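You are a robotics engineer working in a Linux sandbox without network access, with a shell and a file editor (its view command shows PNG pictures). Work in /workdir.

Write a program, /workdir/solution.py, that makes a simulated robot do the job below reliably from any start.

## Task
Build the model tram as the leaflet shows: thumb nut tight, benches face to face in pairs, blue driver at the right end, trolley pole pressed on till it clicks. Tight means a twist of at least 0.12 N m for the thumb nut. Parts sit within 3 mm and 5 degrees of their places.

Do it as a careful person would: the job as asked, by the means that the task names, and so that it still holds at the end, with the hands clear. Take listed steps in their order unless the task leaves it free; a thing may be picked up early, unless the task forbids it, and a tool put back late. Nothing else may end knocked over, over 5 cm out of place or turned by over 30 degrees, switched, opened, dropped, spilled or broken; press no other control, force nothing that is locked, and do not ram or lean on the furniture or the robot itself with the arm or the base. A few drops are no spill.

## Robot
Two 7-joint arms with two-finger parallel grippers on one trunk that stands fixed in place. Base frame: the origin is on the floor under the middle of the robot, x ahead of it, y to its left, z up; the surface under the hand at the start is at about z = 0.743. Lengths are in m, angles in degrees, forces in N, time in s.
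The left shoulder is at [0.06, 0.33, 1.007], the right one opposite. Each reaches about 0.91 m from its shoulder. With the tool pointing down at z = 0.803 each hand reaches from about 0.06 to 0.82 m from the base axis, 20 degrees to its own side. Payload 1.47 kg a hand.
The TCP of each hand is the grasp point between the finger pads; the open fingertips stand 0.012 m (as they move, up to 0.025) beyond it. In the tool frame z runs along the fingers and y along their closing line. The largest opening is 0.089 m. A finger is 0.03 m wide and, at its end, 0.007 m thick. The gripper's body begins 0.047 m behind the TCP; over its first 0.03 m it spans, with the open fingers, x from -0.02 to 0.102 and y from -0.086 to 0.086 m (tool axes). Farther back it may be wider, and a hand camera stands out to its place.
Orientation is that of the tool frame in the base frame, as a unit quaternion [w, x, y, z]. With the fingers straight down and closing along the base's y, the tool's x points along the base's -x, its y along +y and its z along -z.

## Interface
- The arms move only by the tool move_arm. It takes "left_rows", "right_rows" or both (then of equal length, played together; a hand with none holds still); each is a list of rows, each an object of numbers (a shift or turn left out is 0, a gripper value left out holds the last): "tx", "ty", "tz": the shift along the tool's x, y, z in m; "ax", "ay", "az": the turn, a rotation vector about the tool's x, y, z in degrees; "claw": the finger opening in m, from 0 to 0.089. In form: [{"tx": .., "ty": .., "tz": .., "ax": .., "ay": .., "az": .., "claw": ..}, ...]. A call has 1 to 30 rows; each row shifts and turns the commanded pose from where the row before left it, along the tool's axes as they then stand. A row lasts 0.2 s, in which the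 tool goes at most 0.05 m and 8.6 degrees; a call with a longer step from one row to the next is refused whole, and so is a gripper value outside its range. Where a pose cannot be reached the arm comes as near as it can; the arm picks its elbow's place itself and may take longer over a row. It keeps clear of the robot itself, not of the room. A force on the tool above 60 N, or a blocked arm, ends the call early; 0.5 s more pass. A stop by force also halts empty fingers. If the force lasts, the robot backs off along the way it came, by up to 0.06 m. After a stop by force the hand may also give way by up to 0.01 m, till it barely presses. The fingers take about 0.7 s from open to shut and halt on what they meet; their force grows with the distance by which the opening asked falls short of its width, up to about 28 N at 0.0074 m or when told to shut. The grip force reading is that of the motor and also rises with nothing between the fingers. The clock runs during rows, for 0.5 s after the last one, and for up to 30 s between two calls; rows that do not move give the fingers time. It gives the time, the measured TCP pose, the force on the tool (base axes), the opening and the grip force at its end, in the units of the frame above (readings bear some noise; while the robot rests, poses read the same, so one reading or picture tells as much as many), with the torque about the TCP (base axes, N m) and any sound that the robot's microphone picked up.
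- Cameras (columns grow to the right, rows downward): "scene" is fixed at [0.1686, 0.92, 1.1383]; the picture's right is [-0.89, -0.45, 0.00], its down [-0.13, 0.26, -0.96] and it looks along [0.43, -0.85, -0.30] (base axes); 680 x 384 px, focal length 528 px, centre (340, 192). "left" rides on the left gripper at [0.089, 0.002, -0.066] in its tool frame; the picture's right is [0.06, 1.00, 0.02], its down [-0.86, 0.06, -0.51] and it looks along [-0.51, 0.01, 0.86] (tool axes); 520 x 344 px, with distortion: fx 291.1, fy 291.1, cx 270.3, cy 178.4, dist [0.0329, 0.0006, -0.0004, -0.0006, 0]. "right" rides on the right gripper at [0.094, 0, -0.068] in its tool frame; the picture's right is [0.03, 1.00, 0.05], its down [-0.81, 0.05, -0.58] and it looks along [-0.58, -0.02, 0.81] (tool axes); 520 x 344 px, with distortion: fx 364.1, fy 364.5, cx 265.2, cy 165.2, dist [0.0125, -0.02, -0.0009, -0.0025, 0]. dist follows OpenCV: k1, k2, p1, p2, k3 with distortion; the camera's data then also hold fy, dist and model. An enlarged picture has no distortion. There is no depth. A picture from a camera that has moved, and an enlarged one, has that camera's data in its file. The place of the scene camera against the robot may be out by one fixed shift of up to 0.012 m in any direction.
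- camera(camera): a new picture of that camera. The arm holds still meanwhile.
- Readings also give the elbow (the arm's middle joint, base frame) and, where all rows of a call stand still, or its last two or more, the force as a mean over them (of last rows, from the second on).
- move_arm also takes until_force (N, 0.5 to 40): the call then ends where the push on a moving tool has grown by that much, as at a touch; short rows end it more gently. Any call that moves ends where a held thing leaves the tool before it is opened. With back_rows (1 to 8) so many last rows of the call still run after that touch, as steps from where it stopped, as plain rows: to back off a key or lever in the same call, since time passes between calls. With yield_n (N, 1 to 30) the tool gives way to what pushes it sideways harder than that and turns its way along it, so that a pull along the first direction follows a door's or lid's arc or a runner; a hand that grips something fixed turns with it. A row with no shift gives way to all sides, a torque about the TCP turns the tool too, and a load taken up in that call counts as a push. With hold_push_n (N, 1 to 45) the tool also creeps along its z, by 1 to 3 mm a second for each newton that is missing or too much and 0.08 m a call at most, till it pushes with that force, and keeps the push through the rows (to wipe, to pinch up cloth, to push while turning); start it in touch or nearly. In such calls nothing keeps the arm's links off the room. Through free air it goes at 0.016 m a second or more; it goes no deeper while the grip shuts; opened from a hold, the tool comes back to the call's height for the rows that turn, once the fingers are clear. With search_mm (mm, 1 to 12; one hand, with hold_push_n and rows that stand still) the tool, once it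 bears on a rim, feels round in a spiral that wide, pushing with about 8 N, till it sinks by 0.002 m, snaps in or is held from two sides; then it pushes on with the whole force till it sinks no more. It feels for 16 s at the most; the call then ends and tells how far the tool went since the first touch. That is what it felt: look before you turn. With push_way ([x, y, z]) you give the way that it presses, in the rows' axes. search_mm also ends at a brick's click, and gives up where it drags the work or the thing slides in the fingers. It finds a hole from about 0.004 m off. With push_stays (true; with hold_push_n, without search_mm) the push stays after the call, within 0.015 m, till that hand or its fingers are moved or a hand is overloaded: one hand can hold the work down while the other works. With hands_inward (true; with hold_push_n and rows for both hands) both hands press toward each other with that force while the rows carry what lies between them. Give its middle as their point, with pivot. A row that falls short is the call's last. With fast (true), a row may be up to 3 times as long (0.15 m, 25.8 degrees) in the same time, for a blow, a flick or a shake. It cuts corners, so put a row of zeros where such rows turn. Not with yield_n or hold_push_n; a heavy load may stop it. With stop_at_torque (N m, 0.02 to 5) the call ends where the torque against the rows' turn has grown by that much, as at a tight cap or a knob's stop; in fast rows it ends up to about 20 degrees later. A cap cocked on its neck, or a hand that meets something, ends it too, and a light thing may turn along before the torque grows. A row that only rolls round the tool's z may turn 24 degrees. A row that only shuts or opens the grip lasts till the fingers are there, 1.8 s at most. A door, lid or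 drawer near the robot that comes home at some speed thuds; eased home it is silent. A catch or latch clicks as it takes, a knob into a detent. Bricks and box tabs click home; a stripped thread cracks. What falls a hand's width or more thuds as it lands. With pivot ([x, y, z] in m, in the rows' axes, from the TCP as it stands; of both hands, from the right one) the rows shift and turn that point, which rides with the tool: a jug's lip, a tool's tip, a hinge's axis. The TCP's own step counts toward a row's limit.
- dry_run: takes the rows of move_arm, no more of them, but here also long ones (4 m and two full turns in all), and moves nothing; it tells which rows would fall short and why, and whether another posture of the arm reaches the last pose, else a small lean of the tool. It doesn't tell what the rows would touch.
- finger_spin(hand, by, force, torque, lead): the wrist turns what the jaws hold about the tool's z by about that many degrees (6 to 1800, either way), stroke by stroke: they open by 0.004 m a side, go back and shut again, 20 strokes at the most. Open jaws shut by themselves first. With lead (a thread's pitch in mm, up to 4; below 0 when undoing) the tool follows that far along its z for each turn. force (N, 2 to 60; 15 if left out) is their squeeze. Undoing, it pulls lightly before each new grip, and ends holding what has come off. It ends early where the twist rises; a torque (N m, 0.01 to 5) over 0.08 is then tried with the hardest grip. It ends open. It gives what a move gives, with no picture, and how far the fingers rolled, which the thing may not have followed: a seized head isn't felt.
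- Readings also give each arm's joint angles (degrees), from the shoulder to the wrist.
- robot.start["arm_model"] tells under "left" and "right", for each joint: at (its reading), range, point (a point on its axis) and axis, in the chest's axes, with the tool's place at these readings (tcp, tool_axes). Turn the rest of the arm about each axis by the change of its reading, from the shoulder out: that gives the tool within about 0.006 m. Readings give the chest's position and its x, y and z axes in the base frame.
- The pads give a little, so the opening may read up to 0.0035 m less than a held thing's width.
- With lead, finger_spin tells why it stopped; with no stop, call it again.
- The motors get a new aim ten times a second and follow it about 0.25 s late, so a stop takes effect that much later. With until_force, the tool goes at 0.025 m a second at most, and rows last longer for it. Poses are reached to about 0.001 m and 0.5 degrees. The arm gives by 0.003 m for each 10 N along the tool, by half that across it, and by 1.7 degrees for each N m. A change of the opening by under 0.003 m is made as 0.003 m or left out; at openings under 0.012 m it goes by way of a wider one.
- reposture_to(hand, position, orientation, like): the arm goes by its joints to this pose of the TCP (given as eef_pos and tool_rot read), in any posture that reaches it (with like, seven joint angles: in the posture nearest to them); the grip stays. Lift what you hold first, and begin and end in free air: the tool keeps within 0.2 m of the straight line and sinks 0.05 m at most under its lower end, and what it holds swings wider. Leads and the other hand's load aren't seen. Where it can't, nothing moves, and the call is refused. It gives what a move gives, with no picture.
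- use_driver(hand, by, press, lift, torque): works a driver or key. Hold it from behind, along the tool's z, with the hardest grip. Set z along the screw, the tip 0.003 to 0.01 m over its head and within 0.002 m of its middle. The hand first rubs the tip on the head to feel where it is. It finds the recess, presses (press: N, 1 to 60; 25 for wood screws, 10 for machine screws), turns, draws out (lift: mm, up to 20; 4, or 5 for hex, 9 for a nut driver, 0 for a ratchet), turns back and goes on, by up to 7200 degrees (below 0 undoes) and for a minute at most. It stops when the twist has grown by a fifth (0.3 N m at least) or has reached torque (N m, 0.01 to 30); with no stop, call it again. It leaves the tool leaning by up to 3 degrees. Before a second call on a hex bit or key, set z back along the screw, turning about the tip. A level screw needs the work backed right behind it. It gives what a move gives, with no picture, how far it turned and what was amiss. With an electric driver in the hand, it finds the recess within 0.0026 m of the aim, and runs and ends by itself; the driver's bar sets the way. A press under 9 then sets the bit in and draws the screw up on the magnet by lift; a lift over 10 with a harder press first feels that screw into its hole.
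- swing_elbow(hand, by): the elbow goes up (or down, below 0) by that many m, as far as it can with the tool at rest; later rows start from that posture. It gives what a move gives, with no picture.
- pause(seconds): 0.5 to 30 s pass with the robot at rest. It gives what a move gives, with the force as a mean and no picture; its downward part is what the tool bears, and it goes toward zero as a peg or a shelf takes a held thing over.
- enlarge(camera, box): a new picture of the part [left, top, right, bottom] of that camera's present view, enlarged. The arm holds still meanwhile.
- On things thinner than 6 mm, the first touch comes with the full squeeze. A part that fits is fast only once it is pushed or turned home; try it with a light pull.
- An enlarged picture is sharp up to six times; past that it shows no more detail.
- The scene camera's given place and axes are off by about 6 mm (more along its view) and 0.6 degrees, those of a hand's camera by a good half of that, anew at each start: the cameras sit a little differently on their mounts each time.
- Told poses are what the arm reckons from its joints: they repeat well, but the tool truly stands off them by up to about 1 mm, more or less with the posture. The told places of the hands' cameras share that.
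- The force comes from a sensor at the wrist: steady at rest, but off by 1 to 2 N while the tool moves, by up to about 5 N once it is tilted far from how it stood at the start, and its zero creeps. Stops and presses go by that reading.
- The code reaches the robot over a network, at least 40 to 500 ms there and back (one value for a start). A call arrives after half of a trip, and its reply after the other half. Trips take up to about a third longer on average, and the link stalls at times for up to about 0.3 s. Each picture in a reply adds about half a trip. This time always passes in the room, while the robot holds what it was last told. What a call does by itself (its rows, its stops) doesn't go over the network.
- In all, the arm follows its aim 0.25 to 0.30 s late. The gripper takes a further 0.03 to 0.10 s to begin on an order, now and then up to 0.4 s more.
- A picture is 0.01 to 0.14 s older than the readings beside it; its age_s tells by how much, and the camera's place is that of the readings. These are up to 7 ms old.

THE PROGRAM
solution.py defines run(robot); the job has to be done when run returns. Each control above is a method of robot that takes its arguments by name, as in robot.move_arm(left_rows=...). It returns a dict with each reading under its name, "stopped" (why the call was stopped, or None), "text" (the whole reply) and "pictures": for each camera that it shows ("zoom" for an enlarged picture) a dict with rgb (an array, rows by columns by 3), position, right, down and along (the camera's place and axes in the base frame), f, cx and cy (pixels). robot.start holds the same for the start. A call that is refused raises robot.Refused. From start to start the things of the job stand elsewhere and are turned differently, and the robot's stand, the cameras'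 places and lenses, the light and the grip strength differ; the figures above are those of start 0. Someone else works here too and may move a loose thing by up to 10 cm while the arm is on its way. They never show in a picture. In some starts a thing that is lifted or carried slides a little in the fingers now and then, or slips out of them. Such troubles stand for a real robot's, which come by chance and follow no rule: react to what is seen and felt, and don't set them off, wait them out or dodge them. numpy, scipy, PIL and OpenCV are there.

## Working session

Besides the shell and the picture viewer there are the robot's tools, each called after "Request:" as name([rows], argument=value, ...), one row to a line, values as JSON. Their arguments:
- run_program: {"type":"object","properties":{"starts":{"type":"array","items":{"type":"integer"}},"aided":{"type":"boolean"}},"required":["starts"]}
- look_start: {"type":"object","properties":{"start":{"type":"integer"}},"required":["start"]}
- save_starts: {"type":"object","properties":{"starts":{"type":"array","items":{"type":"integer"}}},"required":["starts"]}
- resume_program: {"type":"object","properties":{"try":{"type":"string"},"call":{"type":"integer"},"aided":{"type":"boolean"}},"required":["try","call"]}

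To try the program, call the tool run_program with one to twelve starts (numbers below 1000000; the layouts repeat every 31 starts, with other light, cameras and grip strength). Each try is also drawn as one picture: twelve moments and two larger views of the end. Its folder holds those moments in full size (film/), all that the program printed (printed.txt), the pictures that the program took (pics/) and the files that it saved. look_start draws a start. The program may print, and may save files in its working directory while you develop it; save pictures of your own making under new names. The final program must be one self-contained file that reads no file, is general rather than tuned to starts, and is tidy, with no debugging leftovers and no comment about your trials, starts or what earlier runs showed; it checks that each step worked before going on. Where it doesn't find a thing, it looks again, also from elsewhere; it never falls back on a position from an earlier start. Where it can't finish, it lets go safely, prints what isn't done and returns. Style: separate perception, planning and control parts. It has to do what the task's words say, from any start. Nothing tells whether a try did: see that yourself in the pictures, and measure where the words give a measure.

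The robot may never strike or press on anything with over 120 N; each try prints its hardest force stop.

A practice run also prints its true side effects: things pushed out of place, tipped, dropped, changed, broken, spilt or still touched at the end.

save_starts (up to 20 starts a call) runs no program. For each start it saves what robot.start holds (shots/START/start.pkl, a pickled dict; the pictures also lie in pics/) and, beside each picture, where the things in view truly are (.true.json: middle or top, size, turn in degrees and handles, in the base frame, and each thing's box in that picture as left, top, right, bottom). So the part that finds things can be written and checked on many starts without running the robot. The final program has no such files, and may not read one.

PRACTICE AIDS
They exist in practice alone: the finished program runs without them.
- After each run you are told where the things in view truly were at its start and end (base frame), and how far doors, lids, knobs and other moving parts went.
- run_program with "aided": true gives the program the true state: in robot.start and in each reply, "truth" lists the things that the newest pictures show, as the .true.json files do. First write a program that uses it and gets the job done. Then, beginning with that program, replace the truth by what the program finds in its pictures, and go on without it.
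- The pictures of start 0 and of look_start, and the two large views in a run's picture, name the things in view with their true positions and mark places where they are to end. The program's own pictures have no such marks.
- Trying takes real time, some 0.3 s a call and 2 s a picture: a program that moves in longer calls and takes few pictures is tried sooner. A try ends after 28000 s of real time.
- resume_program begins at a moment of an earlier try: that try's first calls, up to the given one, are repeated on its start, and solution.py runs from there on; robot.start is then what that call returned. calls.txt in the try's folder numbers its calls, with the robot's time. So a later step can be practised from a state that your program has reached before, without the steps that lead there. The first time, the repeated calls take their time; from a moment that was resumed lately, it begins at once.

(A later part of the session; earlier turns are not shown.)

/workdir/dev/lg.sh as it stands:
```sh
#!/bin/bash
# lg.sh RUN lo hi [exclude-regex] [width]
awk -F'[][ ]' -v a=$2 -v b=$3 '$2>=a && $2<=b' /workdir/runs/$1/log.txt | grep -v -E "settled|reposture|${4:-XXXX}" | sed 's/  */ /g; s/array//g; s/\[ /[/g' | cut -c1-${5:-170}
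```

```bash
cd /workdir && cat src/f_plan.py
```

```text
# ======================================================================================
# Planning: grips, places to set things down, handovers and viewpoints
# ======================================================================================

SPREAD = 14.0
BACKED_OFF = shift(z=-45)
STEP_ASIDE = {side: shift(-30, 60 * outward, 30) for side, outward in SIDES.items()}


class World:
    """What is believed of the table: the loose things on it, and the parts built in, by seat name."""

    def __init__(self, table):
        self.table, self.loose, self.model = table, [], {}
        self.reserved, self.unchecked = [], []

    def bodies(self, but=None):
        return [body for body in [*self.loose, *self.model.values(), self.table.leaflet] if body and body is not but]

    def known(self, but=None):
        return [body for body in self.bodies(but) if body.kind != 'stray']

    def terrain(self, but=None):
        return Terrain(self.table, self.bodies(but))

    def of_kind(self, kind):
        return [body for body in self.loose if body.kind == kind]

    def movable(self):
        return [body for body in self.loose if body.kind not in FIXTURES]

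    def is_on_model(self, body):
        plinth = self.model['plinth']
        return (np.abs(apply(inv(plinth.pose), body.hull)[:, :2]) < plinth.shape.high[:2] - 2).all(1).any()

    def left_to_build(self, kind):
        return COUNTS[kind] - sum(body.kind == kind for body in self.model.values())

    def is_short_of(self, kind):
        return kind != 'full rack' and len(self.of_kind(kind)) < self.left_to_build(kind)

    def note(self, new):
        """Takes in a body that was seen, in place of any stray or smaller part that stood for it."""
        def stood_for_it(body):
            if body.kind == 'stray':
                return norm((body.middle - new.middle)[:2]) < body.shape.radius
            are_parts = body.kind not in FIXTURES and new.kind not in FIXTURES
            return new.is_same(body) or are_parts and body.shape.radius < new.shape.radius and body.penetrates(new)

        self.loose = [body for body in self.loose if not stood_for_it(body)] + [new]

    def _with_rack(self, bodies):
        """Some bodies and, where one is the rack or stands in it, the rack and all that is in it."""
        def is_at(body, others):
            return any(norm((other.middle - body.middle)[:2]) < 30 for other in others)

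        racks = [rack for rack in self.of_kind('rack') if is_at(rack, bodies)]
        return [body for body in self.loose if body in bodies or is_at(body, racks)]

    def forget(self, lost):
        gone = self._with_rack([lost])
        self.loose = [body for body in self.loose if body not in gone]

    def distrust(self, bodies):
        """Keeps some loose parts only as things in the way, till they are recognised anew; returns them."""
        unsure = self._with_rack(bodies)
        self.loose = [Body('stray', body.pose, body.shape) if body in unsure else body for body in self.loose]
        return bodies

    def place_of(self, seat):
        return self.model[seat.base].pose @ seat.pose

    def free_places(self, kind):
        return [self.place_of(seat) for seat in SEATS
                if seat.kind == kind and seat.name not in self.model and seat.base in self.model]

    def fill(self, seat):
        self.model[seat.name] = Body(seat.kind, self.place_of(seat))

    def loosen(self, seat):
        """Counts a part that was built in as a loose one again, and returns it."""
        part = self.model.pop(seat.name)
        part.examined = True
        self.loose.append(part)
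        return part

    def doubt_model(self):
        """Asks for a new look at the parts that could have been knocked out of their seats."""
        self.unchecked = [seat for seat in SEATS if seat.name in self.model and SECURED_BY.get(seat.kind) not in self.model]

    def assembly(self, name, whole=False, but=None):
        """A part joined with those that sit on it, or with the whole model; and all other bodies."""
        base = self.model[name]
        names = [name, *[seat.name for seat in SEATS if whole or seat.base == name]]
        parts = [part for key, part in self.model.items() if key in names and part is not but]
        shape = Assembly([part.at(inv(base.pose) @ part.pose) for part in parts])
        return Body(base.kind, base.pose, shape), [body for body in self.known() if body not in parts]

    def move_model(self, part, pose):
        """Moves the whole model so that one of its parts gets a pose."""
        change = pose @ inv(part.pose)
        for body in self.model.values():
            body.pose = change @ body.pose

    def ground_model(self):
        """Puts all of the model at its true height, so that errors in that do not add up from one fit to the next."""
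        def lift(part, z):
            part.pose = shift(z=z - part.pose[2, 3]) @ part.pose

        lift(self.model['plinth'], self.table.level)
        for seat in SEATS:
            if seat.name in self.model:
                lift(self.model[seat.name], self.place_of(seat)[2, 3])


@dataclass
class Grips:
    """Tool poses in a part's frame, with the width held and a cost for each."""
    poses: np.ndarray
    widths: np.ndarray
    costs: np.ndarray

    def best(self, more_costs, count=None):
        """Some of the grips that stay possible with more costs, the cheapest first."""
        costs = self.costs + more_costs
        kept = cheapest(costs, count)
        return Grips(self.poses[kept], self.widths[kept], costs[kept])


@dataclass
class Plan:
    """An arm takes a body with a grip and brings it to its seat (ending) or to a goal: a free spot or the other hand.

    In a 'rough' manner the body may turn in the fingers; 'pushing' or 'dragging', they stay shut behind it or on it;
    'drawing', they hold a part of the model and move it without lifting."""
    cost: float
    side: str
    body: Body
    grip: np.ndarray
    width: float
    goal: np.ndarray = None
    ending: np.ndarray = None
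    onward: 'Plan' = None
    manner: str = 'exact'

    @property
    def tool(self):
        return self.body.pose @ self.grip


@functools.cache
def moving_grips(kind):
    """Grips from all around a part's pinches in which only the pads touch it."""
    shape, found = SHAPES[kind], []
    for point, axis, width in PINCHES[kind]:
        frame = shift(*point)
        along = unit(np.cross(axis, np.cross(axis, Z if abs(axis[2]) < 0.8 else Y)))
        frame[:3, :3] = np.c_[np.cross(axis, along), axis, along]
        closed, opened = (hand_at(width + extra).shape for extra in (1, SPREAD))
        is_small = width < 10 or shape.radius < 25
        asides, depths = ((0, -8, 8, -12.5, 12.5), (2, 3.5, 6, 10)) if is_small else ((0, -8, 8), (3, 6, 10))
        for lean, flip, depth, aside in itertools.product(range(0, 360, 15), (0, 180), depths, asides):
            grip = frame @ turn(Y * lean) @ turn(Z * flip) @ shift(aside, 0, depth - tip_length(width))
            points = apply(inv(grip), shape.skin)
            points = points[points[:, 2] < 26]
            room = opened.distance(points).min() if closed.distance(points).min() > 0.1 else 0
            if room > 0.1:
                lever, is_pin = norm((point - shape.middle)[:2]), width == 6
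                found.append((grip, width, 6 / depth + abs(aside) / 8 + lever / 30 + 6 * is_pin + 1.5 * max(0, 2 - room)))
    return Grips(*map(np.array, zip(*found)))


def rough_grips(body):
    """Grips from above across whatever a part shows there; it turns in the fingers as they close."""
    axes, found = np.array([axis for _, axis, _ in PINCHES[body.kind]]), []
    for yaw, lean, aside in itertools.product(range(0, 360, 15), range(-50, 51, 25), (0, -9, 9)):
        frame = inv(body.pose) @ shift(*body.middle) @ turn(Z * yaw) @ turn(Y * lean) @ DOWN @ shift(aside)
        points = apply(inv(frame), body.shape.skin)
        between = points[np.abs(points[:, 0]) < 16]
        low, high = between.min(0), between.max(0)
        width, askew = np.ceil(high[1] - low[1]) - 5, np.sqrt(1.001 - (axes @ frame[:3, 1]) ** 2).min()
        for share in (0.35, 0.5, 0.65, 0.8) if width < 70 else ():
            depth = min(30, share * (high[2] - low[2]))
            grip = frame @ shift(0, (low[1] + high[1]) / 2, low[2] + depth - tip_length(0.7 * width))
            found.append((grip, max(width, 2), 8 * askew + 3 / share + abs(aside) / 6))
    return Grips(*map(np.array, zip(*found)))


def fingertip_first(attitudes):
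    """Tool poses of some attitudes that put the lowest point of the shut fingers at the origin."""
    fingers = apply_each(attitudes, hand_at(0).fingers)
    return np.array([shift(*-points[points[:, 2] < points[:, 2].min() + 0.1].mean(0)) for points in fingers]) @ attitudes


def sliding_tools(skin, manner):
    """Poses of a shut hand that is to move a part's points along y: behind them for pushing, on them for dragging."""
    lane = skin[np.abs(skin[:, 0]) < 18]
    if manner == 'pushing':
        tip, rolls = shift(y=lane[:, 1].min() - 18), (0, 180)
    else:
        tip, rolls = shift(z=lane[np.abs(lane[:, 1]) < 16, 2].max(initial=0) + 2), range(0, 360, 45)
    return tip @ fingertip_first(np.array([turn(Z * roll) @ turn(Y * lean) @ DOWN for roll in rolls for lean in range(-50, 51, 25)]))


@functools.cache
def seating_grips(kind):
    """The grips with which a part can be built in, and for each the part's pose against its seat."""
    tip, width = SEATING_GRIPS[kind]
    found = [(likeness @ shift(*tip) @ turn(Z * flip) @ DOWN @ shift(z=-tip_length(width)), width, 0.0, inv(likeness))
             for flip in (0, 180) for likeness in likenesses(kind)]
    *grips, endings = map(np.array, zip(*found))
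    return Grips(*grips), endings


@functools.cache
def handover_costs(kind):
    """For each moving grip and each seating grip, a cost for how narrowly the two hands miss each other."""
    grips, (seatings, _) = moving_grips(kind), seating_grips(kind)
    costs = np.full((len(grips.poses), len(seatings.poses)), np.inf)
    for k, n in np.ndindex(costs.shape) if SHAPES[kind].radius > 35 else ():
        giving, taking = hand_at(round(grips.widths[k]) + 8), hand_at(seatings.widths[n] + SPREAD)
        between = inv(seatings.poses[n]) @ grips.poses[k]
        room = min(taking.shape.distance(apply(between, giving.fingers[::3])).min(),
                   taking.shape.distance(apply(between, giving.body)).min() - 3)
        costs[k, n] = 12 / room + 2 * max(0, -between[2, 2]) if room > 2.5 else np.inf
    return costs


def entry_costs(kind, place, tools, side):
    """An arm's strain in each way of entry, given the tool's poses with the part seated; figures enter best lengthwise."""
    return np.array([Posture(place @ slanted(entry) @ inv(place) @ tools, side).strain + (rank > 0 and kind in FIGURES)
                     for rank, entry in enumerate(ENTRIES.get(kind, [()]))])


def best_entry(arm, place):
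    kind = arm.load.kind
    return ENTRIES.get(kind, [()])[entry_costs(kind, place, place @ inv(arm.load.pose), arm.side).argmin()]


def lean_costs(tools):
    lean = np.degrees(np.arccos(np.clip(-tools[..., 2, 2], -1, 1)))
    return np.where((lean < 68) & (np.abs(tools[..., 2, 1]) < 0.75), lean / 20 + (lean / 50) ** 4, np.inf)


def effort(tools, side):
    """The cost of an arm's tool poses near the table: strain and lean, and infinite out of reach."""
    return Posture(tools, side).strain + lean_costs(tools)


def edge_costs(table, points):
    """The cost of handling a part where it could roll off the table."""
    return 6 * np.clip(1 - table.edge_gap(points) / 220, 0, 1)


def barred_by_table(grips, pose, level=0.0):
    """Infinite for the grips on a part in which the hand would meet the table, else zero."""
    tools, lowest = pose @ grips.poses, np.zeros(len(grips.poses))
    for width in np.unique(grips.widths):
        some = grips.widths == width
        lowest[some] = (tools[some, 2, :3] @ hand_at(round(width)).shape.hull.T).min(1) + tools[some, 2, 3]
    return np.where(lowest > level + 0.6, 0, np.inf)


def cheapest(costs, limit=None):
    """The flat indices of the lowest finite costs, the lowest first."""
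    order = np.argsort(costs, axis=None)[:limit]
    return order[np.isfinite(costs.ravel()[order])]


def in_order(costs, limit=None):
    return zip(*np.unravel_index(cheapest(costs, limit), costs.shape))


def by_cost(plans):
    return sorted(plans, key=lambda plan: plan.cost)


class Planner:
    """Finds ways to bring one loose body to its seat, or to other places on the table."""

    def __init__(self, world, body, ignored=None, kept_free=()):
        others = [other for other in world.bodies(body) if other is not ignored]
        self.world, self.body, self.kind = world, body, body.kind
        self.terrain, self.ground = Terrain(world.table, others), Terrain(world.table, [*others, *world.reserved, *kept_free])

    def _fits(self, tool, width, side):
        approach = np.array([tool, tool @ shift(z=-20), tool @ BACKED_OFF])
        return self.terrain.headroom(tool, width, side) > 0.4 \
            and self.terrain.headroom(approach, width + SPREAD, side).min() > 0.4

    def _pick_costs(self, grips, side):
        """What it costs an arm to take the body where it lies with each grip."""
        tools = self.body.pose @ grips.poses
        costs = effort(tools, side) + barred_by_table(grips, self.body.pose, self.world.table.level - 0.2)
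        for k in cheapest(costs + grips.costs):
            costs[k] += 0 if self._fits(tools[k], grips.widths[k], side) else np.inf
        return costs

    def _picks(self):
        return {side: self._pick_costs(moving_grips(self.kind), side) for side in SIDES}

    def _seating_costs(self, seat, side):
        """What it costs an arm to build the part in with each seating grip."""
        place, (grips, endings) = self.world.place_of(seat), seating_grips(self.kind)
        held = endings @ grips.poses
        room = self.terrain.headroom(shift(z=seat.depth + 25) @ place @ held, grips.widths[0], side)
        looking = Posture(shift(z=20) @ lookouts(self.world, seat)[:, None] @ held, side).strain.min(0)
        looks_outward = (seat.pose @ held)[:, 0, 0] * seat.pose[0, 3] < -40
        costs = np.maximum(looking, entry_costs(self.kind, place, place @ held, side).min(0)) + 1.5 * looks_outward
        lacks_help = self.kind == 'nut' and next(holding_down(self.world, OTHER[side]), None) is None
        return np.where((room < -20) | lacks_help, np.inf, costs)

    def can_seat(self, seat):
        return any(np.isfinite(self._seating_costs(seat, side)).any() for side in SIDES)

    def direct(self, seat):
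        (grips, endings), plans = seating_grips(self.kind), []
        for side in SIDES:
            costs = self._seating_costs(seat, side) + self._pick_costs(grips, side)
            plans += [Plan(costs[k], side, self.body, grips.poses[k], grips.widths[k], ending=endings[k])
< truncated lines 324-394 >
...side] + standing, 240), set()
            tools = goals[near, None] @ grips.poses
            total = goal_costs[near, None] + grips.costs + Posture(tools, side).strain
            for row, k in in_order(total, 1500):
                if len(taken) < 12 and not {('goal', row), ('grip', k)} & taken and self._fits(tools[row, k], grips.widths[k], side):
                    taken |= {('goal', row), ('grip', k)}
                    plans.append(Plan(total[row, k], side, self.body, grips.poses[k], grips.widths[k], goals[near[row]]))
        return by_cost(plans)

    def moves_aside(self):
        """Plans that put the body on some free spot, the same way up."""
        return self.moves(*self.spots(self.body.pose[2, :3]))

    def set_downs(self, arm):
        """Free places where an arm can stand what it holds, the best first."""
        spots = [(goals @ release, costs + cost) for up in faces(self.kind)
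                 for goals, costs in [self.spots(up)] for cost, release in releases(self.kind, up)
                 if len(goals) and np.isfinite(lean_costs(goals[0] @ release @ inv(arm.load.pose)))]
        goals, costs = (np.concatenate(column) for column in zip(self.spots(self.body.pose[2, :3]), *spots))
        tools = goals @ inv(arm.load.pose)
        return (goals[k] for k in cheapest(costs + effort(tools, arm.side), 600)
                if self._fits(shift(z=8) @ tools[k], arm.width, arm.side))

    def _onward_grips(self, seat, rank, side):
        """The grips with which an arm gets the part on from a face: to its seat, the other hand or an easier face."""
        ups = faces(self.kind)
        rests = [resting(self.kind, up, 0, np.zeros(3)) for up in ups]
        if rank == 0:
            grips, costs = seating_grips(self.kind)[0], self._seating_costs(seat, side)
        else:
            grips = moving_grips(self.kind)
            costs = (handover_costs(self.kind) + self._seating_costs(seat, OTHER[side])).min(1)
            for up, rest in zip(ups[:rank], rests):
                for cost, release in releases(self.kind, up):
                    turned = cost + lean_costs(rest @ release @ grips.poses) + barred_by_table(grips, rest @ release)
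                    costs = np.minimum(costs, turned + 8 * (up[2] < 1))
        return grips.best(costs + lean_costs(rests[rank] @ grips.poses) + barred_by_table(grips, rests[rank]), 30)

    def stagings(self, seat, rank):
        """Plans that lay the body on one of its faces, at a spot from where it can be got on."""
        up, grips, picks = faces(self.kind)[rank], moving_grips(self.kind), np.minimum(*self._picks.values())
        rest, ways = resting(self.kind, up, 0, np.zeros(3)), releases(self.kind, up)
        ways = [ways[k] for k in cheapest(np.array([
            cost + (grips.costs + picks + lean_costs(rest @ release @ grips.poses) + barred_by_table(grips, rest @ release)).min()
            for cost, release in ways]), 3)]
        goals, costs = self.spots(up)
        onward = np.full(len(goals), np.inf)
        for side in SIDES if ways else ():
            grips = self._onward_grips(seat, rank, side)
            total = grips.costs + Posture(goals[:, None] @ grips.poses, side).strain
            for row in cheapest(costs + total.min(1, initial=np.inf), 700):
                k = total[row].argmin()
                if total[row, k] < onward[row] and self._fits(goals[row] @ grips.poses[k], grips.widths[k], side):
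                    onward[row] = total[row, k]
        return by_cost(plan for cost, release in ways for plan in self.moves(goals @ release, costs + cost + 1.5 * onward + 4))

    def handovers(self, seat):
        """Plans in which one hand lifts the body and the other takes it over with a seating grip."""
        grips, (seatings, endings), plans = moving_grips(self.kind), seating_grips(self.kind), []
        for giver, taker in OTHER.items():
            pairs = (grips.costs + self._picks[giver])[:, None] + handover_costs(self.kind) + self._seating_costs(seat, taker)
            for k, n in in_order(pairs, 4):
                for cost, meeting in self._meetings(giver, grips.poses[k], taker, seatings.poses[n]):
                    onward = Plan(0, taker, self.body, seatings.poses[n], seatings.widths[n], ending=endings[n])
                    plans.append(Plan(pairs[k, n] + cost, giver, self.body, grips.poses[k], grips.widths[k], meeting,
                                      onward=onward))
        return by_cost(plans)

    def _meetings(self, giver, giving, taker, taking):
        """Poses of a part, low over free table, that both hands reach with their grips."""
        level, inward = self.world.table.level, -SIDES[taker]
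        grid = np.array(list(itertools.product(range(400, 760, 40), range(-240, 280, 40), (level + 90, level + 170))))
        costs = 60 / np.clip(self.ground.free_radius(grid), 10, 80) + edge_costs(self.world.table, grid) \
            + np.abs(grid[:, 1]) / 200 + (grid[:, 2] - level) / 60
        best = np.argsort(costs)[:40]
        turned = np.array([turn(Z * yaw) @ turn(X * inward * lean) @ turn(Z * roll) @ DOWN for yaw, lean, roll in
                           itertools.product(range(-60, 61, 20), range(25, 105, 15), range(0, 360, 20))])
        takes = np.array([shift(*spot) for spot in grid[best]])[:, None] @ turned
        parts = takes @ inv(taking)
        gives = parts @ giving
        total = costs[best, None] + Posture(takes, taker).strain + Posture(gives, giver).strain \
            + 3 * norm(takes[..., :3, 2] - unit(inward * Y - Z)) + 3 * norm(gives[..., :3, 2] + unit(inward * Y + Z))
        ways = {taker: np.stack([takes @ BACKED_OFF, takes], 2), giver: np.stack([gives, STEP_ASIDE[giver] @ gives @ BACKED_OFF], 2)}
        clear = ((total[k], parts[k]) for k in in_order(total, 800)
                 if all(self.terrain.headroom(way[k], 40, side).min() > 30 for side, way in ways.items())
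                 and self.terrain.above(apply(parts[k], self.body.shape.skin), 22) > 30)
        return itertools.islice(clear, 0, 30, 15)

    def plans(self, seat):
        """Plans that bring the body to its seat or nearer to it, the best first."""
        ways = [functools.partial(self.stagings, rank=rank) for rank in range(len(faces(self.kind)))]
        ways.insert(self.kind != 'pole', self.handovers)
        return (plan for way in [self.direct, *ways] if self.can_seat(seat) for plan in way(seat))

    def makeshifts(self):
        """Plans that only change how the body lies, for when no exact grip gets at it."""
        yield from self.rough_picks()
        yield from self.slides('pushing')
        yield from self.slides('dragging')


def next_moves(world, seat):
    """Plans toward filling a seat, in the order of preference; what lies loose on the model is dealt with first."""
    for body in sorted(filter(world.is_on_model, world.movable()), key=lambda body: -body.middle[2]):
        planner = Planner(world, body)
        yield from planner.plans(seat) if body.kind == seat.kind else planner.moves_aside() if body.pose[2, 2] > 0.99 else ()
        yield from planner.makeshifts()
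    bodies = world.of_kind(seat.kind)
    if not is_workable(world.model['plinth'].pose) or not Planner(world, bodies[0]).can_seat(seat):
        yield from model_moves(world)
    yield from heapq.merge(*[Planner(world, body).plans(seat) for body in bodies], key=lambda plan: plan.cost)
    for body in bodies:
        for other in sorted(world.movable(), key=lambda other: norm(other.middle - body.middle))[1:6]:
            if any(Planner(world, body, other).plans(seat)):
                clearing = Planner(world, other, kept_free=[Body('stray', shift(*body.middle), Shape([rod(320, 1, 'wood')]))])
                yield from clearing.moves_aside()
                yield from clearing.makeshifts()
        yield from Planner(world, body).makeshifts()


def obstructing(world, seat):
    """The later seats whose parts have to come off again before an earlier one can be filled."""
    (grips, _), place = seating_grips(seat.kind), world.place_of(seat)
    hand = Body('hand', place @ grips.poses[0], hand_at(grips.widths[0] + SPREAD).shape)
    raised = Body(seat.kind, shift(z=seat.depth) @ place)
    later = {other: world.model[other.name] for other in SEATS[SEATS.index(seat):] if other.name in world.model}
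    names = {other.name for other, part in later.items() if part.penetrates(hand, 0) or raised.penetrates(part, 0)}
    return [other for other in later if {other.name, other.base} & names]


def holding_down(world, side):
    """Poses in which a shut hand bears on a corner of the plinth, clear of the other one that turns over its middle."""
    plinth, hand, terrain = world.model['plinth'], hand_at(0), world.terrain()
    leaning = np.array([turn(Z * way) @ turn(Y * lean) @ turn(Z * roll) @ DOWN for way, lean, roll in
                        itertools.product(range(0, 360, 20), (25, 35, 45, 55), range(0, 360, 30))])
    tools = np.concatenate([shift(*corner) @ fingertip_first(leaning) for corner in apply(plinth.pose, PLINTH_CORNERS)])
    points = apply_each(tools, np.vstack([hand.body, hand.wrist])) - plinth.pose[:3, 3]
    room = (norm(points[..., :2]) - np.interp(points[..., 2], (60, 130), (60, 130))).min(1)
    posture, past_other_arm = Posture(tools, side), SIDES[side] * unit(np.cross(Z, plinth.middle - shoulder(OTHER[side])))
    apart = (posture.wrist - plinth.middle) @ past_other_arm - 150
    costs = np.where((room > 0) & (apart > 0), effort(tools, side) + 20 / room.clip(1, 40) + 100 / apart.clip(1, 120), np.inf)
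    return (tools[k] for k in cheapest(costs) if terrain.headroom(tools[k], 0, side, (8, 8)) > -1)


def in_the_way(body, places):
    """Whether a body lies too near each of some places of the plinth."""
    margin = {'floor': 18, 'truck': 22, 'wheelset': 22, 'tray': 10, 'peg': 10, 'stray': 10, 'leaflet': 70}.get(body.kind, 32)
    footprint = 4 * np.unique(np.rint(apply(body.pose, body.shape.skin[::2])[:, :2] / 4), axis=0)
    local = (footprint - places[:, None, :2, 3]) @ places[:, :2, :2]
    return (np.abs(local) < SHAPES['plinth'].high[:2] + margin).all(-1).any(-1)


def building_strains(places):
    """The strain over the plinth at some places: for each arm, over both ends and the middle, either way round."""
    tools = np.array([[shift(x, 0, 175) @ turn(Z * flip) @ DOWN for flip in (0, 180)] for x in (-95, 0, 95)])
    return np.array([Posture(places[..., None, None, :, :] @ tools, side).strain for side in SIDES])


def is_workable(places):
    return np.isfinite(building_strains(places).min((0, -1))).all(-1)


def work_places(world, plinth):
    """The places that are worth moving the plinth to, the best first, judged by reach and by what has to be cleared."""
    table = world.table
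    moves = np.array(list(itertools.product(range(420, 700, 20), range(-200, 220, 20), range(-90, 91, 15))))
    places = np.array([plinth.pose, *[shift(x, y, table.level) @ turn(Z * (heading(plinth.pose[:, 0]) + yaw))
                                      for x, y, yaw in moves]])
    costs = np.r_[0, 3 + norm(moves[:, :2] - plinth.middle[:2]) / 150 + np.abs(moves[:, 2]) / 90]
    costs += 4 * np.minimum(building_strains(places), 4).mean((0, -2, -1)) + 100 * ~is_workable(places)
    costs += 3 * sum(~is_workable(shift(*apply(turn(Z * angle), 70 * X)) @ places) for angle in range(-90, 91, 45))
    edge = table.edge_gap(apply_each(places, plinth.shape.hull)).min(-1)
    costs += np.where(edge > 20, np.interp(edge, (20, 60, 180), (4, 2, 0)), 100)
    for body in world.bodies(plinth):
        movable = body.kind not in (*FIXTURES, 'side')
        costs[1:] += in_the_way(body, places[1:]) * ((2.5 if body.shape.radius > 30 else 1.5) if movable else 1000)
    return places[cheapest(np.where(costs < costs[0], costs, np.inf))]


def plinth_moves(world, plinth):
    """Plans toward having the plinth at a better place, which is kept free meanwhile; none once it stands well enough."""
    places = work_places(world, plinth)
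    for _ in range(10):
        if len(places):
            place, places = places[:1], places[1:]
            world.reserved = [plinth_area(place[0])]
            blockers = [Planner(world, body) for body in world.loose if body is not plinth and in_the_way(body, place)[0]]
            for planner in sorted(blockers, key=lambda planner: -planner.body.shape.radius)[:1]:
                yield from planner.moves_aside()
                places = places[~in_the_way(planner.body, places)]
            yield from () if blockers else Planner(world, plinth).moves(place, np.zeros(1))


def model_moves(world):
    """Plans that draw a model which was moved back to the place chosen for it, by its topmost firm part."""
    model = world.model
    handle, way = model.get('floor') or model.get('truck') or model['plinth'], (world.reserved[0].pose - model['plinth'].pose)[:2, 3]
    plans = Planner(world, handle).moves(shift(*way) @ handle.pose[None], np.zeros(1)) if norm(way) > 15 else []
    return [replace(plan, manner='drawing') for plan in plans]


def plinth_area(pose):
    return Body('stray', pose, Shape([block(300, 150, (0, 5), 'wood')]))


def viewpoint(mount, target, distance, attitude, above_middle=0.15):
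    """The tool pose of a given attitude whose camera sees a target from a distance, clear of the fingers."""
    camera = attitude @ mount
    return shift(*(target - distance * unit(camera[:3, :3] @ (0, -above_middle, 1)) - camera[:3, 3])) @ attitude


def attitude(yaw, tilt, ahead=0):
    """A tool that points down with its camera toward yaw; tilt steepens the view, ahead leans it along x."""
    return turn(Y * -ahead) @ turn(Z * yaw) @ turn(Y * -tilt) @ DOWN


def viewpoints(terrain, arm, target, distance, yaw, tilt):
    """Reachable viewpoints for a target with room below them, the nearest to the wished one first."""
    changes = np.array(list(itertools.product(range(-180, 180, 15), (-15, 0, 15, 30), (0, 15, 30), (0, 60))))
    tools = np.array([viewpoint(arm.mount, target, distance + farther, attitude(yaw + around, tilt + steeper, ahead))
                      for around, steeper, ahead, farther in changes])
    costs = Posture(tools, arm.side).strain + norm(changes / (15, 15, 20, 60))
    return (tools[k] for k in cheapest(costs) if terrain.headroom(tools[k], arm.opening, arm.side, (22, 22)) > 14)


def lookouts(world, seat):
    """Poses of a held part, clear above the model, in which the hand's camera sees past it to its seat."""
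    part = Body(seat.kind, world.place_of(seat))
    rise = max(body.hull[:, 2].max() for body in world.model.values()) - part.hull[:, 2].min()
    rise += 20 if seat.kind == 'pole' else 12
    aside = {'truck': 58, 'floor': 58, 'roof': 58, 'pole': 9}.get(seat.kind, 0)
    return np.array([part.pose @ shift(0, end * aside, rise) for end in ENDS])


def easiest_first(tools, side):
    return tools[cheapest(Posture(tools, side).strain + norm(tools[:, :2, 3]) / 1000)]
```

```bash
cd /workdir && sed -n 322,396p src/f_plan.py; dev/lg.sh 060_start141 860 1050 'settled' 200 | head -90
```

```text
            costs = self._seating_costs(seat, side) + self._pick_costs(grips, side)
            plans += [Plan(costs[k], side, self.body, grips.poses[k], grips.widths[k], ending=endings[k])
                      for k in cheapest(costs, 3)]
        return by_cost(plans)

    def rough_picks(self):
        grips, plans = rough_grips(self.body), []
        for side in SIDES:
            room = self.terrain.above(apply_each(self.body.pose @ grips.poses, hand_at(19).fingers), 2)
            costs = np.where(room > 0, grips.costs + self._pick_costs(grips, side), np.inf)
            plans += [Plan(costs[k], side, self.body, grips.poses[k], grips.widths[k], manner='rough') for k in cheapest(costs, 12)]
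        return by_cost(plans)[:12:3]

    def slides(self, manner):
        """Plans in which shut fingers push or drag the body from a tight spot to one where it can be gripped."""
        body, skin, plans = self.body, apply(self.body.pose, self.body.shape.skin), []
        for yaw, distance in itertools.product(heading(body.pose[:, 0]) + np.arange(0, 360, 15), (30, 50, 75, 100, 140)):
            frame = shift(*skin[:, :2].mean(0), skin[:, 2].min() + 2.5) @ turn(Z * yaw)
            steps = np.array([shift(*frame[:3, 1] * share * distance) for share in np.linspace(0, 1, 8)])
            if not self._can_slide(skin, steps):
                continue
            goal, ways = body.at(steps[-1] @ body.pose), []
            for side, tool in itertools.product(SIDES, frame @ sliding_tools(apply(inv(frame), skin), manner)):
                tools = np.array([tool @ BACKED_OFF, *steps @ tool])
                cost = effort(tools, side).max() + distance / 100 + edge_costs(self.world.table, goal.middle)
                if np.isfinite(cost) and self.terrain.headroom(tools, 0, side).min() > 0.4:
                    ways.append(Plan(cost, side, body, inv(body.pose) @ tool, 0, goal.pose, manner=manner))
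            plans += by_cost(ways)[:1]
        return itertools.islice((plan for plan in by_cost(plans) if self._is_open(plan.goal)), 3)

    def _can_slide(self, skin, steps):
        """Whether a body's points stay on the table and meet nothing new through some shifts."""
        stages = apply_each(steps, skin)
        buried, gaps = (stages[..., 2] < self.terrain.height(stages) - 1.5).mean(1), self.world.table.edge_gap(stages[-1])
        return buried.max() < buried[0] + 0.01 and gaps.min() > 0 and gaps.mean() > 30

    def _is_open(self, pose):
        """Whether, with the body at a pose, it is in easy reach and lies on free table or some grip has room to spare."""
        grips = moving_grips(self.kind)
        if min(norm(self.body.at(pose).middle - shoulder(side)) for side in SIDES) > 840:
            return False
        if self.terrain.height(apply(pose, self.body.shape.skin), 40).max() < self.world.table.level + 1:
            return True
        grips = grips.best(lean_costs(pose @ grips.poses) + barred_by_table(grips, pose, self.world.table.level - 0.2), 300)
        return any((self.terrain.headroom(pose @ grips.poses[grips.widths == width], width + SPREAD, side, (8, 22)) > 0.4).any()
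                   for width in np.unique(grips.widths) for side in SIDES)

    def spots(self, up):
        """Resting poses on free parts of the table, with a cost for distance and lack of room."""
        body, table = self.body, self.world.table
        step, angle, half_width = (30, 15, 32) if body.shape.radius > 55 else (40, 30, body.shape.radius)
        grid = np.array(list(itertools.product(range(320, 850, step), range(-680, 700, step), [table.level])))
        room = self.ground.free_radius(grid) - half_width
        grid, room = grid[room > 14], room[room > 14]
        turned = np.array([resting(self.kind, up, yaw, np.zeros(3)) for yaw in range(0, 360, angle)])
        poses = (np.array([shift(*spot) for spot in grid]).reshape(-1, 1, 4, 4) @ turned).reshape(-1, 4, 4)
        costs = np.repeat(norm(grid - body.middle) / 200 + 40 / room + edge_costs(table, grid), len(turned))
        points = apply_each(poses, body.shape.skin[::3])
        free = (self.ground.above(points * (1, 1, 0) + Z * table.level, 22) > -1) & (table.edge_gap(points).min(-1) > 30) \
            & (norm(points - apply(body.pose, body.shape.skin[::3])).max(-1) > 8)
        return poses[free], costs[free]

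    def moves(self, goals, goal_costs):
        """Plans that set the body down at one of some poses, which all have the same direction up."""
        plans = []
        for side in SIDES:
            near = cheapest(np.where(norm(goals[:, :3, 3] - shoulder(side)) < 830, goal_costs, np.inf), 900)
            near = np.r_[near[:100], near[100::5]]
            if not len(near):
                continue
            grips = moving_grips(self.kind)
            standing = lean_costs(goals[0] @ grips.poses) + barred_by_table(grips, goals[0], self.world.table.level)
            grips, taken = grips.best(self._picks[side] + standing, 240), set()
            tools = goals[near, None] @ grips.poses
            total = goal_costs[near, None] + grips.costs + Posture(tools, side).strain
[882 1484s] fit inspect_model plinth q=0.71 n=1457 [0.25 0.11 0.94 0. -0. 0.06]
[882 1484s] fit <genexpr> bench q=0.76 n=1309 [-0.06 -0.65 0.99 0. -0. 0.56]
[882 1484s] fit <genexpr> bench q=0.77 n=1282 [-0.14 -0.71 1.26 0.25 -0.13 0.37]
[882 1484s] fit <genexpr> bench q=0.82 n=820 [-0.1 -0.64 0.78 -0. -0. -0.36]
[882 1484s] fit <genexpr> bench q=0.84 n=809 [-0.15 -0.78 1.23 -0.16 -0.47 -0.39]
[882 1484s] fit <genexpr> bench q=0.72 n=1171 [-0.22 0.13 0.41 -0. -0. -0.64]
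[882 1484s] fit <genexpr> bench q=0.80 n=1159 [-0.22 -0.24 1.28 -1.84 -0.54 -0.17]
[882 1484s] fit <genexpr> bench q=0.81 n=1040 [-0.09 0.62 0.64 0. -0. 0.03]
[882 1484s] fit <genexpr> bench q=0.82 n=1007 [-0.15 0.66 1. 0.3 -0.51 0.19]
[882 1484s] fit <genexpr> driver q=0.82 n=550 [-0.31 -0.32 0.55 0. 0. -0.12]
[882 1484s] fit <genexpr> driver q=0.82 n=545 [-0.31 -0.15 0.72 0.59 0.07 -1.97]
[882 1484s] fit <genexpr> passenger q=0.85 n=448 [-0.09 0.66 0.23 -0. 0. -0.08]
[882 1484s] fit <genexpr> passenger q=0.85 n=444 [-0.09 0.42 0.33 -0.61 0.01 1.41]
[882 1484s] fit <genexpr> side q=0.77 n=1158 [0.05 0.02 -0.21 -0. 0. -0.1 ]
[882 1484s] fit <genexpr> side q=0.78 n=1155 [0. -0.07 -0.43 -0.91 0.05 0.01]
[882 1484s] fit <genexpr> side q=0.80 n=996 [-0.07 -0.09 -0.35 -0. -0.01 0.03]
[882 1484s] fit <genexpr> side q=0.81 n=1090 [-0.03 -0.08 -0.42 -0.16 -0.35 0.03]
[882 1484s] fit <genexpr> cab q=0.80 n=1165 [-0.06 -0.41 -0.07 -0. 0. -0.21]
[882 1484s] fit <genexpr> cab q=0.82 n=1168 [-0.07 -0.51 -0.02 -0.37 0.06 -0.24]
[882 1484s] fit <genexpr> cab q=0.83 n=924 [0.11 0.42 -0.18 0. -0. -0.03]
[882 1484s] fit <genexpr> cab q=0.85 n=953 [0.14 0.41 -0.1 0.36 -0.08 -0.06]
[882 1484s] INSPECTED 10 []
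[882 1484s] PLAN roof left roof [840. 343. 755.] cost 8.8 w56.0 lean 0 up [0. 0. 1.] [740. 400. 740.] [0. 0. 1.] to 0
[886 1500s] fit _fit_or_forget roof q=0.29 n=398 [5.68 -9.22 0.25 -0. 0. -0.06]
[886 1500s] SETBACK the roof is not where it was 1
[896 1515s] note roof [915. 335. 755.] 2 [0. -0. 1.]
[907 1534s] PIN roof [915. 335. 755.] 12 (([915., 334., 755.]), ([-0., 0., 1.])) 0.88
[907 1534s] PLAN roof left roof [915. 334. 755.] cost 22.6 w6.0 lean 45 up [-0. 0. 1.] [740. 430. 740.] [0. 0. 1.] to 45
[913 1554s] fit _fit_or_forget roof q=0.83 n=614 [0.42 -0.75 0.35 -0. 0. 0.09]
[916 1561s] SETBACK the fingers met something on their way to the roof 1
[926 1577s] note roof [915. 335. 755.] 3 [0. 0. 1.]
[937 1598s] PIN roof [915. 335. 755.] 12 (([915., 335., 755.]), ([-0., -0., 1.])) 0.88
[937 1598s] PLAN roof left roof [915. 335. 755.] cost 21.8 w6.0 lean 45 up [-0. -0. 1.] [740. 430. 740.] [0. 0. 1.] to 45
[941 1614s] fit _fit_or_forget roof q=0.86 n=578 [1.18 0.17 0.22 -0. -0. -0.02]
[944 1620s] SETBACK the fingers met something on their way to the roof 1
[956 1638s] note roof [915. 335. 755.] 3 [0. 0. 1.]
[967 1658s] PIN roof [915. 335. 755.] 12 (([915., 335., 755.]), ([-0., 0., 1.])) 0.87
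[967 1658s] PLAN roof left roof [915. 335. 755.] cost 21.8 w6.0 lean 45 up [-0. 0. 1.] [740. 430. 740.] [0. 0. 1.] to 45
[971 1675s] fit _fit_or_forget roof q=0.87 n=577 [0.95 0.09 0.2 -0. -0. 0. ]
[974 1681s] SETBACK the fingers met something on their way to the roof 1
[986 1698s] note roof [916. 335. 755.] 3 [0. 0. 1.]
[997 1719s] PIN roof [916. 335. 755.] 12 (([915., 334., 755.]), ([0., -0., 1.])) 0.88
[997 1719s] PLAN roof left roof [915. 334. 755.] cost 21.8 w6.0 lean 45 up [0. -0. 1.] [740. 430. 740.] [0. 0. 1.] to 45
[1003 1739s] fit _fit_or_forget roof q=0.84 n=609 [0.89 -0.79 0.33 -0. 0. 0.06]
[1007 1747s] SETBACK the fingers met something on their way to the roof 1
[1017 1764s] note roof [916. 335. 755.] 3 [0. 0. 1.]
[1028 1784s] PIN roof [916. 335. 755.] 12 (([915., 334., 755.]), ([0., 0., 1.])) 0.87
[1044 1826s] PIN pole [717. -75. 748.] 12 (([718., -76., 748.]), ([0.16, 0.99, 0.01])) 0.77
[1044 1826s] PLAN roof right pole [718. -76. 748.] cost 4.1 w2.3 lean 9 up [0.2 1. 0. ] [775. -88. 752.] [0.2 1. 0. ] to 9
[1049 1844s] fit _fit_or_forget pole q=0.59 n=349 [0.06 -0.3 -0.17 0. -0. 0.32]
```

```bash
cd /workdir && cat src/i_hands.py
```

```text
# ======================================================================================
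# Control: taking, handing over, setting down and building in
# ======================================================================================

class Hands:
    """Carries out plans, checking each step by touch and by sight."""
    STROKE, PITCH = 240.0, 1.0
    ASTRIDE, SQUARE, OFF_BOTTOM = 9.0, 0.7, 0.5
    PECKS = [0.45 * np.sqrt(k) * apply(turn(Z * 137.5 * k), X)[:2] for k in range(20)]
    PECKS_ASLANT = [(x, 0) for x in (0, 0, 1.1, -1.1, 2.2, -2.2)]

    def __init__(self, rig, eyes, world):
        self.rig, self.eyes, self.world = rig, eyes, world

    def take(self, plan):
        arm = self._approach(plan, plan.width + SPREAD)
        self._grasp(arm, plan)
        self.world.loose.remove(plan.body)
        arm.follow([shift(z=14) @ arm.aim], 5)
        return arm

    def slide(self, plan):
        arm, way = self._approach(plan, 0), shift(*(plan.goal - plan.body.pose)[:2, 3])
        self._come_down(arm, plan)
        self.world.loose.remove(plan.body)
        if plan.manner == 'pushing':
            arm.feel(way @ arm.pose, 4, 6)
        else:
            arm.bear_down(5, [{}] * 4 + rows_through(arm.aim, [way @ arm.aim], 3))
        self._back_off(arm)

    def draw_model(self, plan):
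        arm = self.rig.use(plan.side)
        arm.set_opening(plan.width + SPREAD)
        self.rig.reach(arm, plan.tool @ BACKED_OFF)
        self._grasp(arm, plan)
        start, arm.load = arm.pose, None
        arm.feel(shift(*(plan.goal - plan.body.pose)[:2, 3]) @ start, 4, 15)
        self.world.move_model(plan.body, shift(*(arm.pose - start)[:2, 3]) @ plan.body.pose)
        self._let_go(arm)
        self.eyes.find_model()

    def _approach(self, plan, opening):
        """Brings a hand before the body of a plan and takes a last look at that; returns the arm."""
        arm, expected = self.rig.use(plan.side), plan.tool
        arm.set_opening(opening)
        self.rig.reach(arm, expected @ BACKED_OFF)
        self.eyes.locate(arm, plan.body)
        if norm(gap(plan.tool, expected)) > 7:
            raise Changed(f'the {plan.body.kind} lies a little differently')
        return arm

    def _come_down(self, arm, plan):
        tool = plan.tool
        arm.settle(tool @ BACKED_OFF, 1)
        touched = arm.feel(tool @ shift(z=-5), 5) or arm.feel(tool, 1.5)
        if touched and norm(gap(arm.pose, tool)[:3]) > 3:
            self._back_off(arm)
            raise Setback(f'the fingers met something on their way to the {plan.body.kind}')
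        if touched:
            arm.follow([shift(z=1.5) @ arm.aim])

    def _grasp(self, arm, plan):
        body, tool = plan.body, plan.tool
        self._come_down(arm, plan)
        arm.set_opening(0)
        arm.width = max(arm.opening, 4) if plan.manner == 'rough' else plan.width
        if not arm.holds():
            self._let_go(arm)
            raise Setback(f'the fingers did not close on the {body.kind}')
        nominal = inv(plan.grip)
        arm.load = body.at(nudge(nominal, gap(inv(arm.pose) @ tool, np.eye(4)) * (1, 0, 1, 0, 1, 0), np.zeros(3)))
        arm.load.examined = True

    def _back_off(self, arm):
        arm.follow([within_reach(arm.aim @ BACKED_OFF, arm.side)], 12)

    def _let_go(self, arm):
        arm.load = None
        arm.set_opening(arm.width + 10)
        self._back_off(arm)

    def hand_over(self, giver, plan):
        """Lets the other hand take the held part, and returns that arm."""
        onward, taker = plan.onward, self.rig.arms[plan.onward.side]
        self.eyes.check_load(giver, [giver.picture(giver.carried.surroundings(10))])
        self.rig.reach(giver, plan.goal @ inv(giver.load.pose))
        taker.set_opening(onward.width + SPREAD)
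        self.rig.reach(taker, giver.carried.pose @ onward.grip @ BACKED_OFF, [giver.hand, giver.carried])
        views = [arm.picture(giver.carried.surroundings(10)) for arm in (giver, taker)]
        views[1].fingers += views[0].fingers
        self.eyes.check_load(giver, views)
        self._grasp(taker, replace(onward, body=giver.carried))
        self._let_go(giver)
        giver.follow([STEP_ASIDE[giver.side] @ giver.aim])
        self.rig.park(giver)
        self.eyes.check_load(taker, [taker.picture(taker.carried.surroundings(5))], HANDED_OVER)
        return taker

    def set_down(self, arm, plan):
        """Stands the held part on the table; if it was turned over, it will be looked at again."""
        goal = plan.goal
        self.rig.reach(arm, shift(z=22) @ goal @ inv(arm.load.pose))
        self.eyes.check_load(arm, [arm.picture(arm.carried.surroundings(10))])
        arm.settle(shift(z=10) @ goal @ inv(arm.load.pose), 1)
        body = self._lower(arm, goal)
        body.examined = True
        if goal[2, :3] @ plan.body.pose[2, :3] < 0.999:
            self.eyes.doubt(body)

    def put_away(self, arm, on_the_spot=False):
        """Frees a hand of a part that may have turned in it, feeling its way down from well above the table."""
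        arm.load.examined = False
        if not on_the_spot:
            goals = Planner(self.world, arm.carried).set_downs(arm)
            self.rig.reach_any(arm, (shift(z=40) @ goal @ inv(arm.load.pose) for goal in goals))
        return self._lower(arm, shift(z=self.world.table.level - arm.carried.hull[:, 2].min()) @ arm.carried.pose)

    def _lower(self, arm, goal):
        arm.feel(shift(z=-5) @ goal @ inv(arm.load.pose), 1.5, 3)
        body = arm.load.at(shift(*(arm.carried.pose - goal)[:2, 3]) @ goal)
        self.world.note(body)
        self._let_go(arm)
        return body

    def build_in(self, arm, seat, plan):
        """Brings the held part over its seat, lowers it in and lets go."""
        if seat.kind == 'pole':
            self.rig.listen()
        likeness = inv(plan.ending)
        arm.load.pose = arm.load.pose @ likeness
        self.rig.reach_any(arm, easiest_first(lookouts(self.world, seat) @ inv(arm.load.pose), arm.side))
        self.eyes.line_up(arm, seat, True)
        if not is_grip_usable(seat.kind, gap(arm.load.pose, inv(plan.grip) @ likeness)):
            raise Setback(f'the {seat.name} slid too far in the fingers')
        entry = best_entry(arm, self.world.place_of(seat))
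        hover = self._tool_over(arm, seat, seat.depth + 4, slanted(entry, (-1.5, -1.5)))
        arm.settle(shift(z=arm.pose[2, 3] - hover[2, 3]) @ hover, 1)
        if arm.feel(hover, 4):
            raise Setback(f'the {seat.name} met something above its place')
        self._insert(arm, seat, entry)
        if seat.kind == 'nut':
            return self._tighten(arm, seat)
        self.world.fill(seat)
        self.world.unchecked.append(seat)
        self._let_go(arm)
        if seat.kind == 'pole' and not self.rig.clicked:
            self.eyes.check_heading(arm, seat)
        self.eyes.check_seated(arm, seat)
        self.world.unchecked.remove(seat)

    def _tool_over(self, arm, seat, height, slant=np.eye(4)):
        return shift(z=height) @ self.world.place_of(seat) @ slant @ inv(arm.load.pose)

    def _height(self, arm, seat):
        return arm.carried.pose[2, 3] - self.world.place_of(seat)[2, 3]

    def _insert(self, arm, seat, entry):
        """Lowers the part till it bears, at slightly different spots till it sinks as far as it goes without force."""
        for attempt, (x, y) in enumerate(self.PECKS_ASLANT if entry else self.PECKS):
            if entry or attempt % 5 == 0:
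                self.eyes.line_up(arm, seat, False)
            if entry:
                self._slip_in(arm, seat, entry, 2.5 if attempt else 1.5, shift(x, y))
            else:
                arm.settle(self._tool_over(arm, seat, seat.depth + 3, shift(x, y)), 2)
            arm.feel(self._tool_over(arm, seat, 3 if seat.kind == 'pole' else -5, shift(x, y)), 1.5)
            if self._height(arm, seat) < LOOSE_HEIGHTS.get(seat.kind, 0) + 2.7:
                return
            arm.follow([shift(z=4) @ arm.aim])
            if entry and attempt in (0, 3):
                self._feel_rim(arm, seat)
        raise Setback(f'the {seat.name} does not go in')

    def _feel_rim(self, arm, seat):
        """Stands the held part on the rim of its pocket, to learn how far it has slid along the fingers."""
        aside = shift(y=2.5)
        arm.follow([shift(z=4) @ arm.aim])
        arm.settle(self._tool_over(arm, seat, self._height(arm, seat), aside), 1)
        if arm.feel(self._tool_over(arm, seat, 0, aside), 1.5):
            arm.load.pose = inv(arm.pose) @ shift(z=seat.depth - self._height(arm, seat)) @ arm.carried.pose
        arm.follow([shift(z=4) @ arm.aim])

    def _slip_in(self, arm, seat, entry, leeway, aside):
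        """Dips a corner of the foot into its pocket, then slides it to each wall in turn and rights it there."""
        offsets, shares = [-leeway, -leeway], [1, 1]
        slants = [aside @ slanted(entry, offsets)]
        dipped = self._tool_over(arm, seat, 0, slants[0])
        arm.settle(shift(z=seat.depth + 2.5) @ dipped, 1)
        arm.feel(shift(z=self.OFF_BOTTOM) @ dipped, 1.2, 3)
        height = max(self.OFF_BOTTOM, arm.pose[2, 3] - dipped[2, 3] - 1)
        for k in range(len(entry)):
            for offsets[k], shares[k] in ((leeway / 2, 1), (leeway, 0), (0, 0)):
                slants.append(aside @ slanted(entry, offsets, shares))
        arm.follow([nudge(self._tool_over(arm, seat, height, slant), arm.offset) for slant in slants], 1)

    def _tighten(self, arm, seat):
        """Screws the nut tight while the other hand keeps the plinth from turning along."""
        helper = self._hold_down(arm)
        if self._screw_down(arm, seat):
            self.world.fill(seat)
            with contextlib.suppress(Setback):
                self._square_floor(arm, helper)
        with contextlib.suppress(Setback):
            self._let_go(arm)
            helper.follow([shift(z=10) @ helper.aim], 5)
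            self._back_off(helper)
            self.rig.park(arm)
            self.eyes.find_model()
        if seat.name not in self.world.model:
            raise GiveUp('the thumb nut does not get tight')

    def _hold_down(self, turning):
        helper = self.rig.arms[OTHER[turning.side]]
        helper.set_opening(0)
        tools = holding_down(self.world, helper.side)
        self.rig.reach_any(helper, (shift(z=10) @ tool @ BACKED_OFF for tool in tools), [turning.hand])
        helper.settle(helper.aim @ inv(BACKED_OFF), 1)
        if not helper.feel(shift(z=-16) @ helper.pose, 1.5):
            raise Setback('the plinth was not felt')
        helper.bear_down(14, [{}] * 12, push_stays=True)
        return helper

    def _screw_down(self, arm, seat):
        """Turns the nut down its post stroke by stroke, and tells whether it got tight."""
        height = min(self._height(arm, seat), LOOSE_HEIGHTS['nut'])
        for _ in range(20):
            with contextlib.suppress(Setback):
                arm.set_opening(arm.width + 10)
                arm.twist(30 * round((arm.roll - self.STROKE / 2) / 30), 23)
                arm.settle(shift(*self.world.place_of(seat)[:3, 3] + Z * height - arm.carried.pose[:3, 3]) @ arm.pose, 1)
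                roll, unloaded = arm.roll, arm.torque[2]
                arm.set_opening(0)
                arm.twist(self.STROKE, 6 if height < 1.5 else 20, stop_at_torque=0.12)
                height = max(0.0, height - self.PITCH * (roll - arm.roll) / 360)
                if height < 2.5 and (arm.stopped or arm.torque[2] - unloaded > 0.08) and self._draw_tight(arm, unloaded):
                    return True
        return False

    def _draw_tight(self, arm, unloaded):
        """Turns on in small steps till the nut bears a twist well over the one asked for, as read at rest."""
        for twist in np.linspace(0.2, 0.15, 20):
            if arm.roll < -140:
                break
            arm.twist(4, 2)
            if arm.torque[2] - unloaded > twist:
                return True
        return False

    def _square_floor(self, arm, helper):
        """Turns the floor back in line with the plinth if screwing has skewed it, and draws the nut tight again."""
        floor, (grips, _), on_nut = self.world.model['floor'], seating_grips('floor'), arm.pose
        grip = min(grips.poses, key=lambda grip: abs(Posture(floor.pose @ grip, arm.side).roll))
        plan, arm.load = Plan(0, arm.side, floor, grip, grips.widths[0]), None
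        arm.set_opening(plan.width + SPREAD)
        arm.twist(arm.roll - Posture(plan.tool, arm.side).roll, 23)
        skew = self.eyes.floor_skew(arm, helper)
        if abs(skew) < self.SQUARE:
            return
        self._come_down(arm, plan)
        for give in (0.3, 0.6, 0.9):
            if abs(skew) > self.SQUARE:
                arm.settle(plan.tool, 1)
                arm.set_opening(0)
                arm.twist(skew + np.sign(skew) * give, 1)
                arm.set_opening(plan.width + SPREAD)
                skew = self.eyes.floor_skew(arm, helper)
        flats = 30 * round(heading((inv(on_nut) @ arm.pose)[:, 0]) / 30)
        arm.settle(shift(*(floor.pose - on_nut)[:2, 3]) @ on_nut @ turn(Z * flats), 1)
        unloaded = arm.torque[2]
        arm.set_opening(0)
        self._draw_tight(arm, unloaded)

    def press_on(self, seat):
        """Presses the pole with the fingertips astride its rod, and tells whether it has clicked."""
        if self.rig.clicked:
            return True
        top = self.world.place_of(seat) @ shift(z=POLE_BASE_HEIGHT + tip_length(self.ASTRIDE))
        tools = np.array([top @ turn(Z * flip) @ DOWN for flip in (0, 180)])
        arms = list(self.rig.arms.values())
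        costs = np.array([[Posture(tool, arm.side).strain + norm(gap(tool, arm.pose)) / 100 for tool in tools] for arm in arms])
        which, flip = np.unravel_index(costs.argmin(), costs.shape)
        arm, tool = self.rig.use(arms[which].side), tools[flip]
        self.rig.reach(arm, tool @ BACKED_OFF)
        arm.settle(shift(z=20) @ tool, 2)
        arm.set_opening(self.ASTRIDE)
        if not arm.feel(shift(z=-8) @ tool, 1.5):
            raise Setback('the trolley pole was not felt')
        arm.press_till_click((12, 20, 28, 36, 45, 45))
        self._back_off(arm)
        return self.rig.clicked
```

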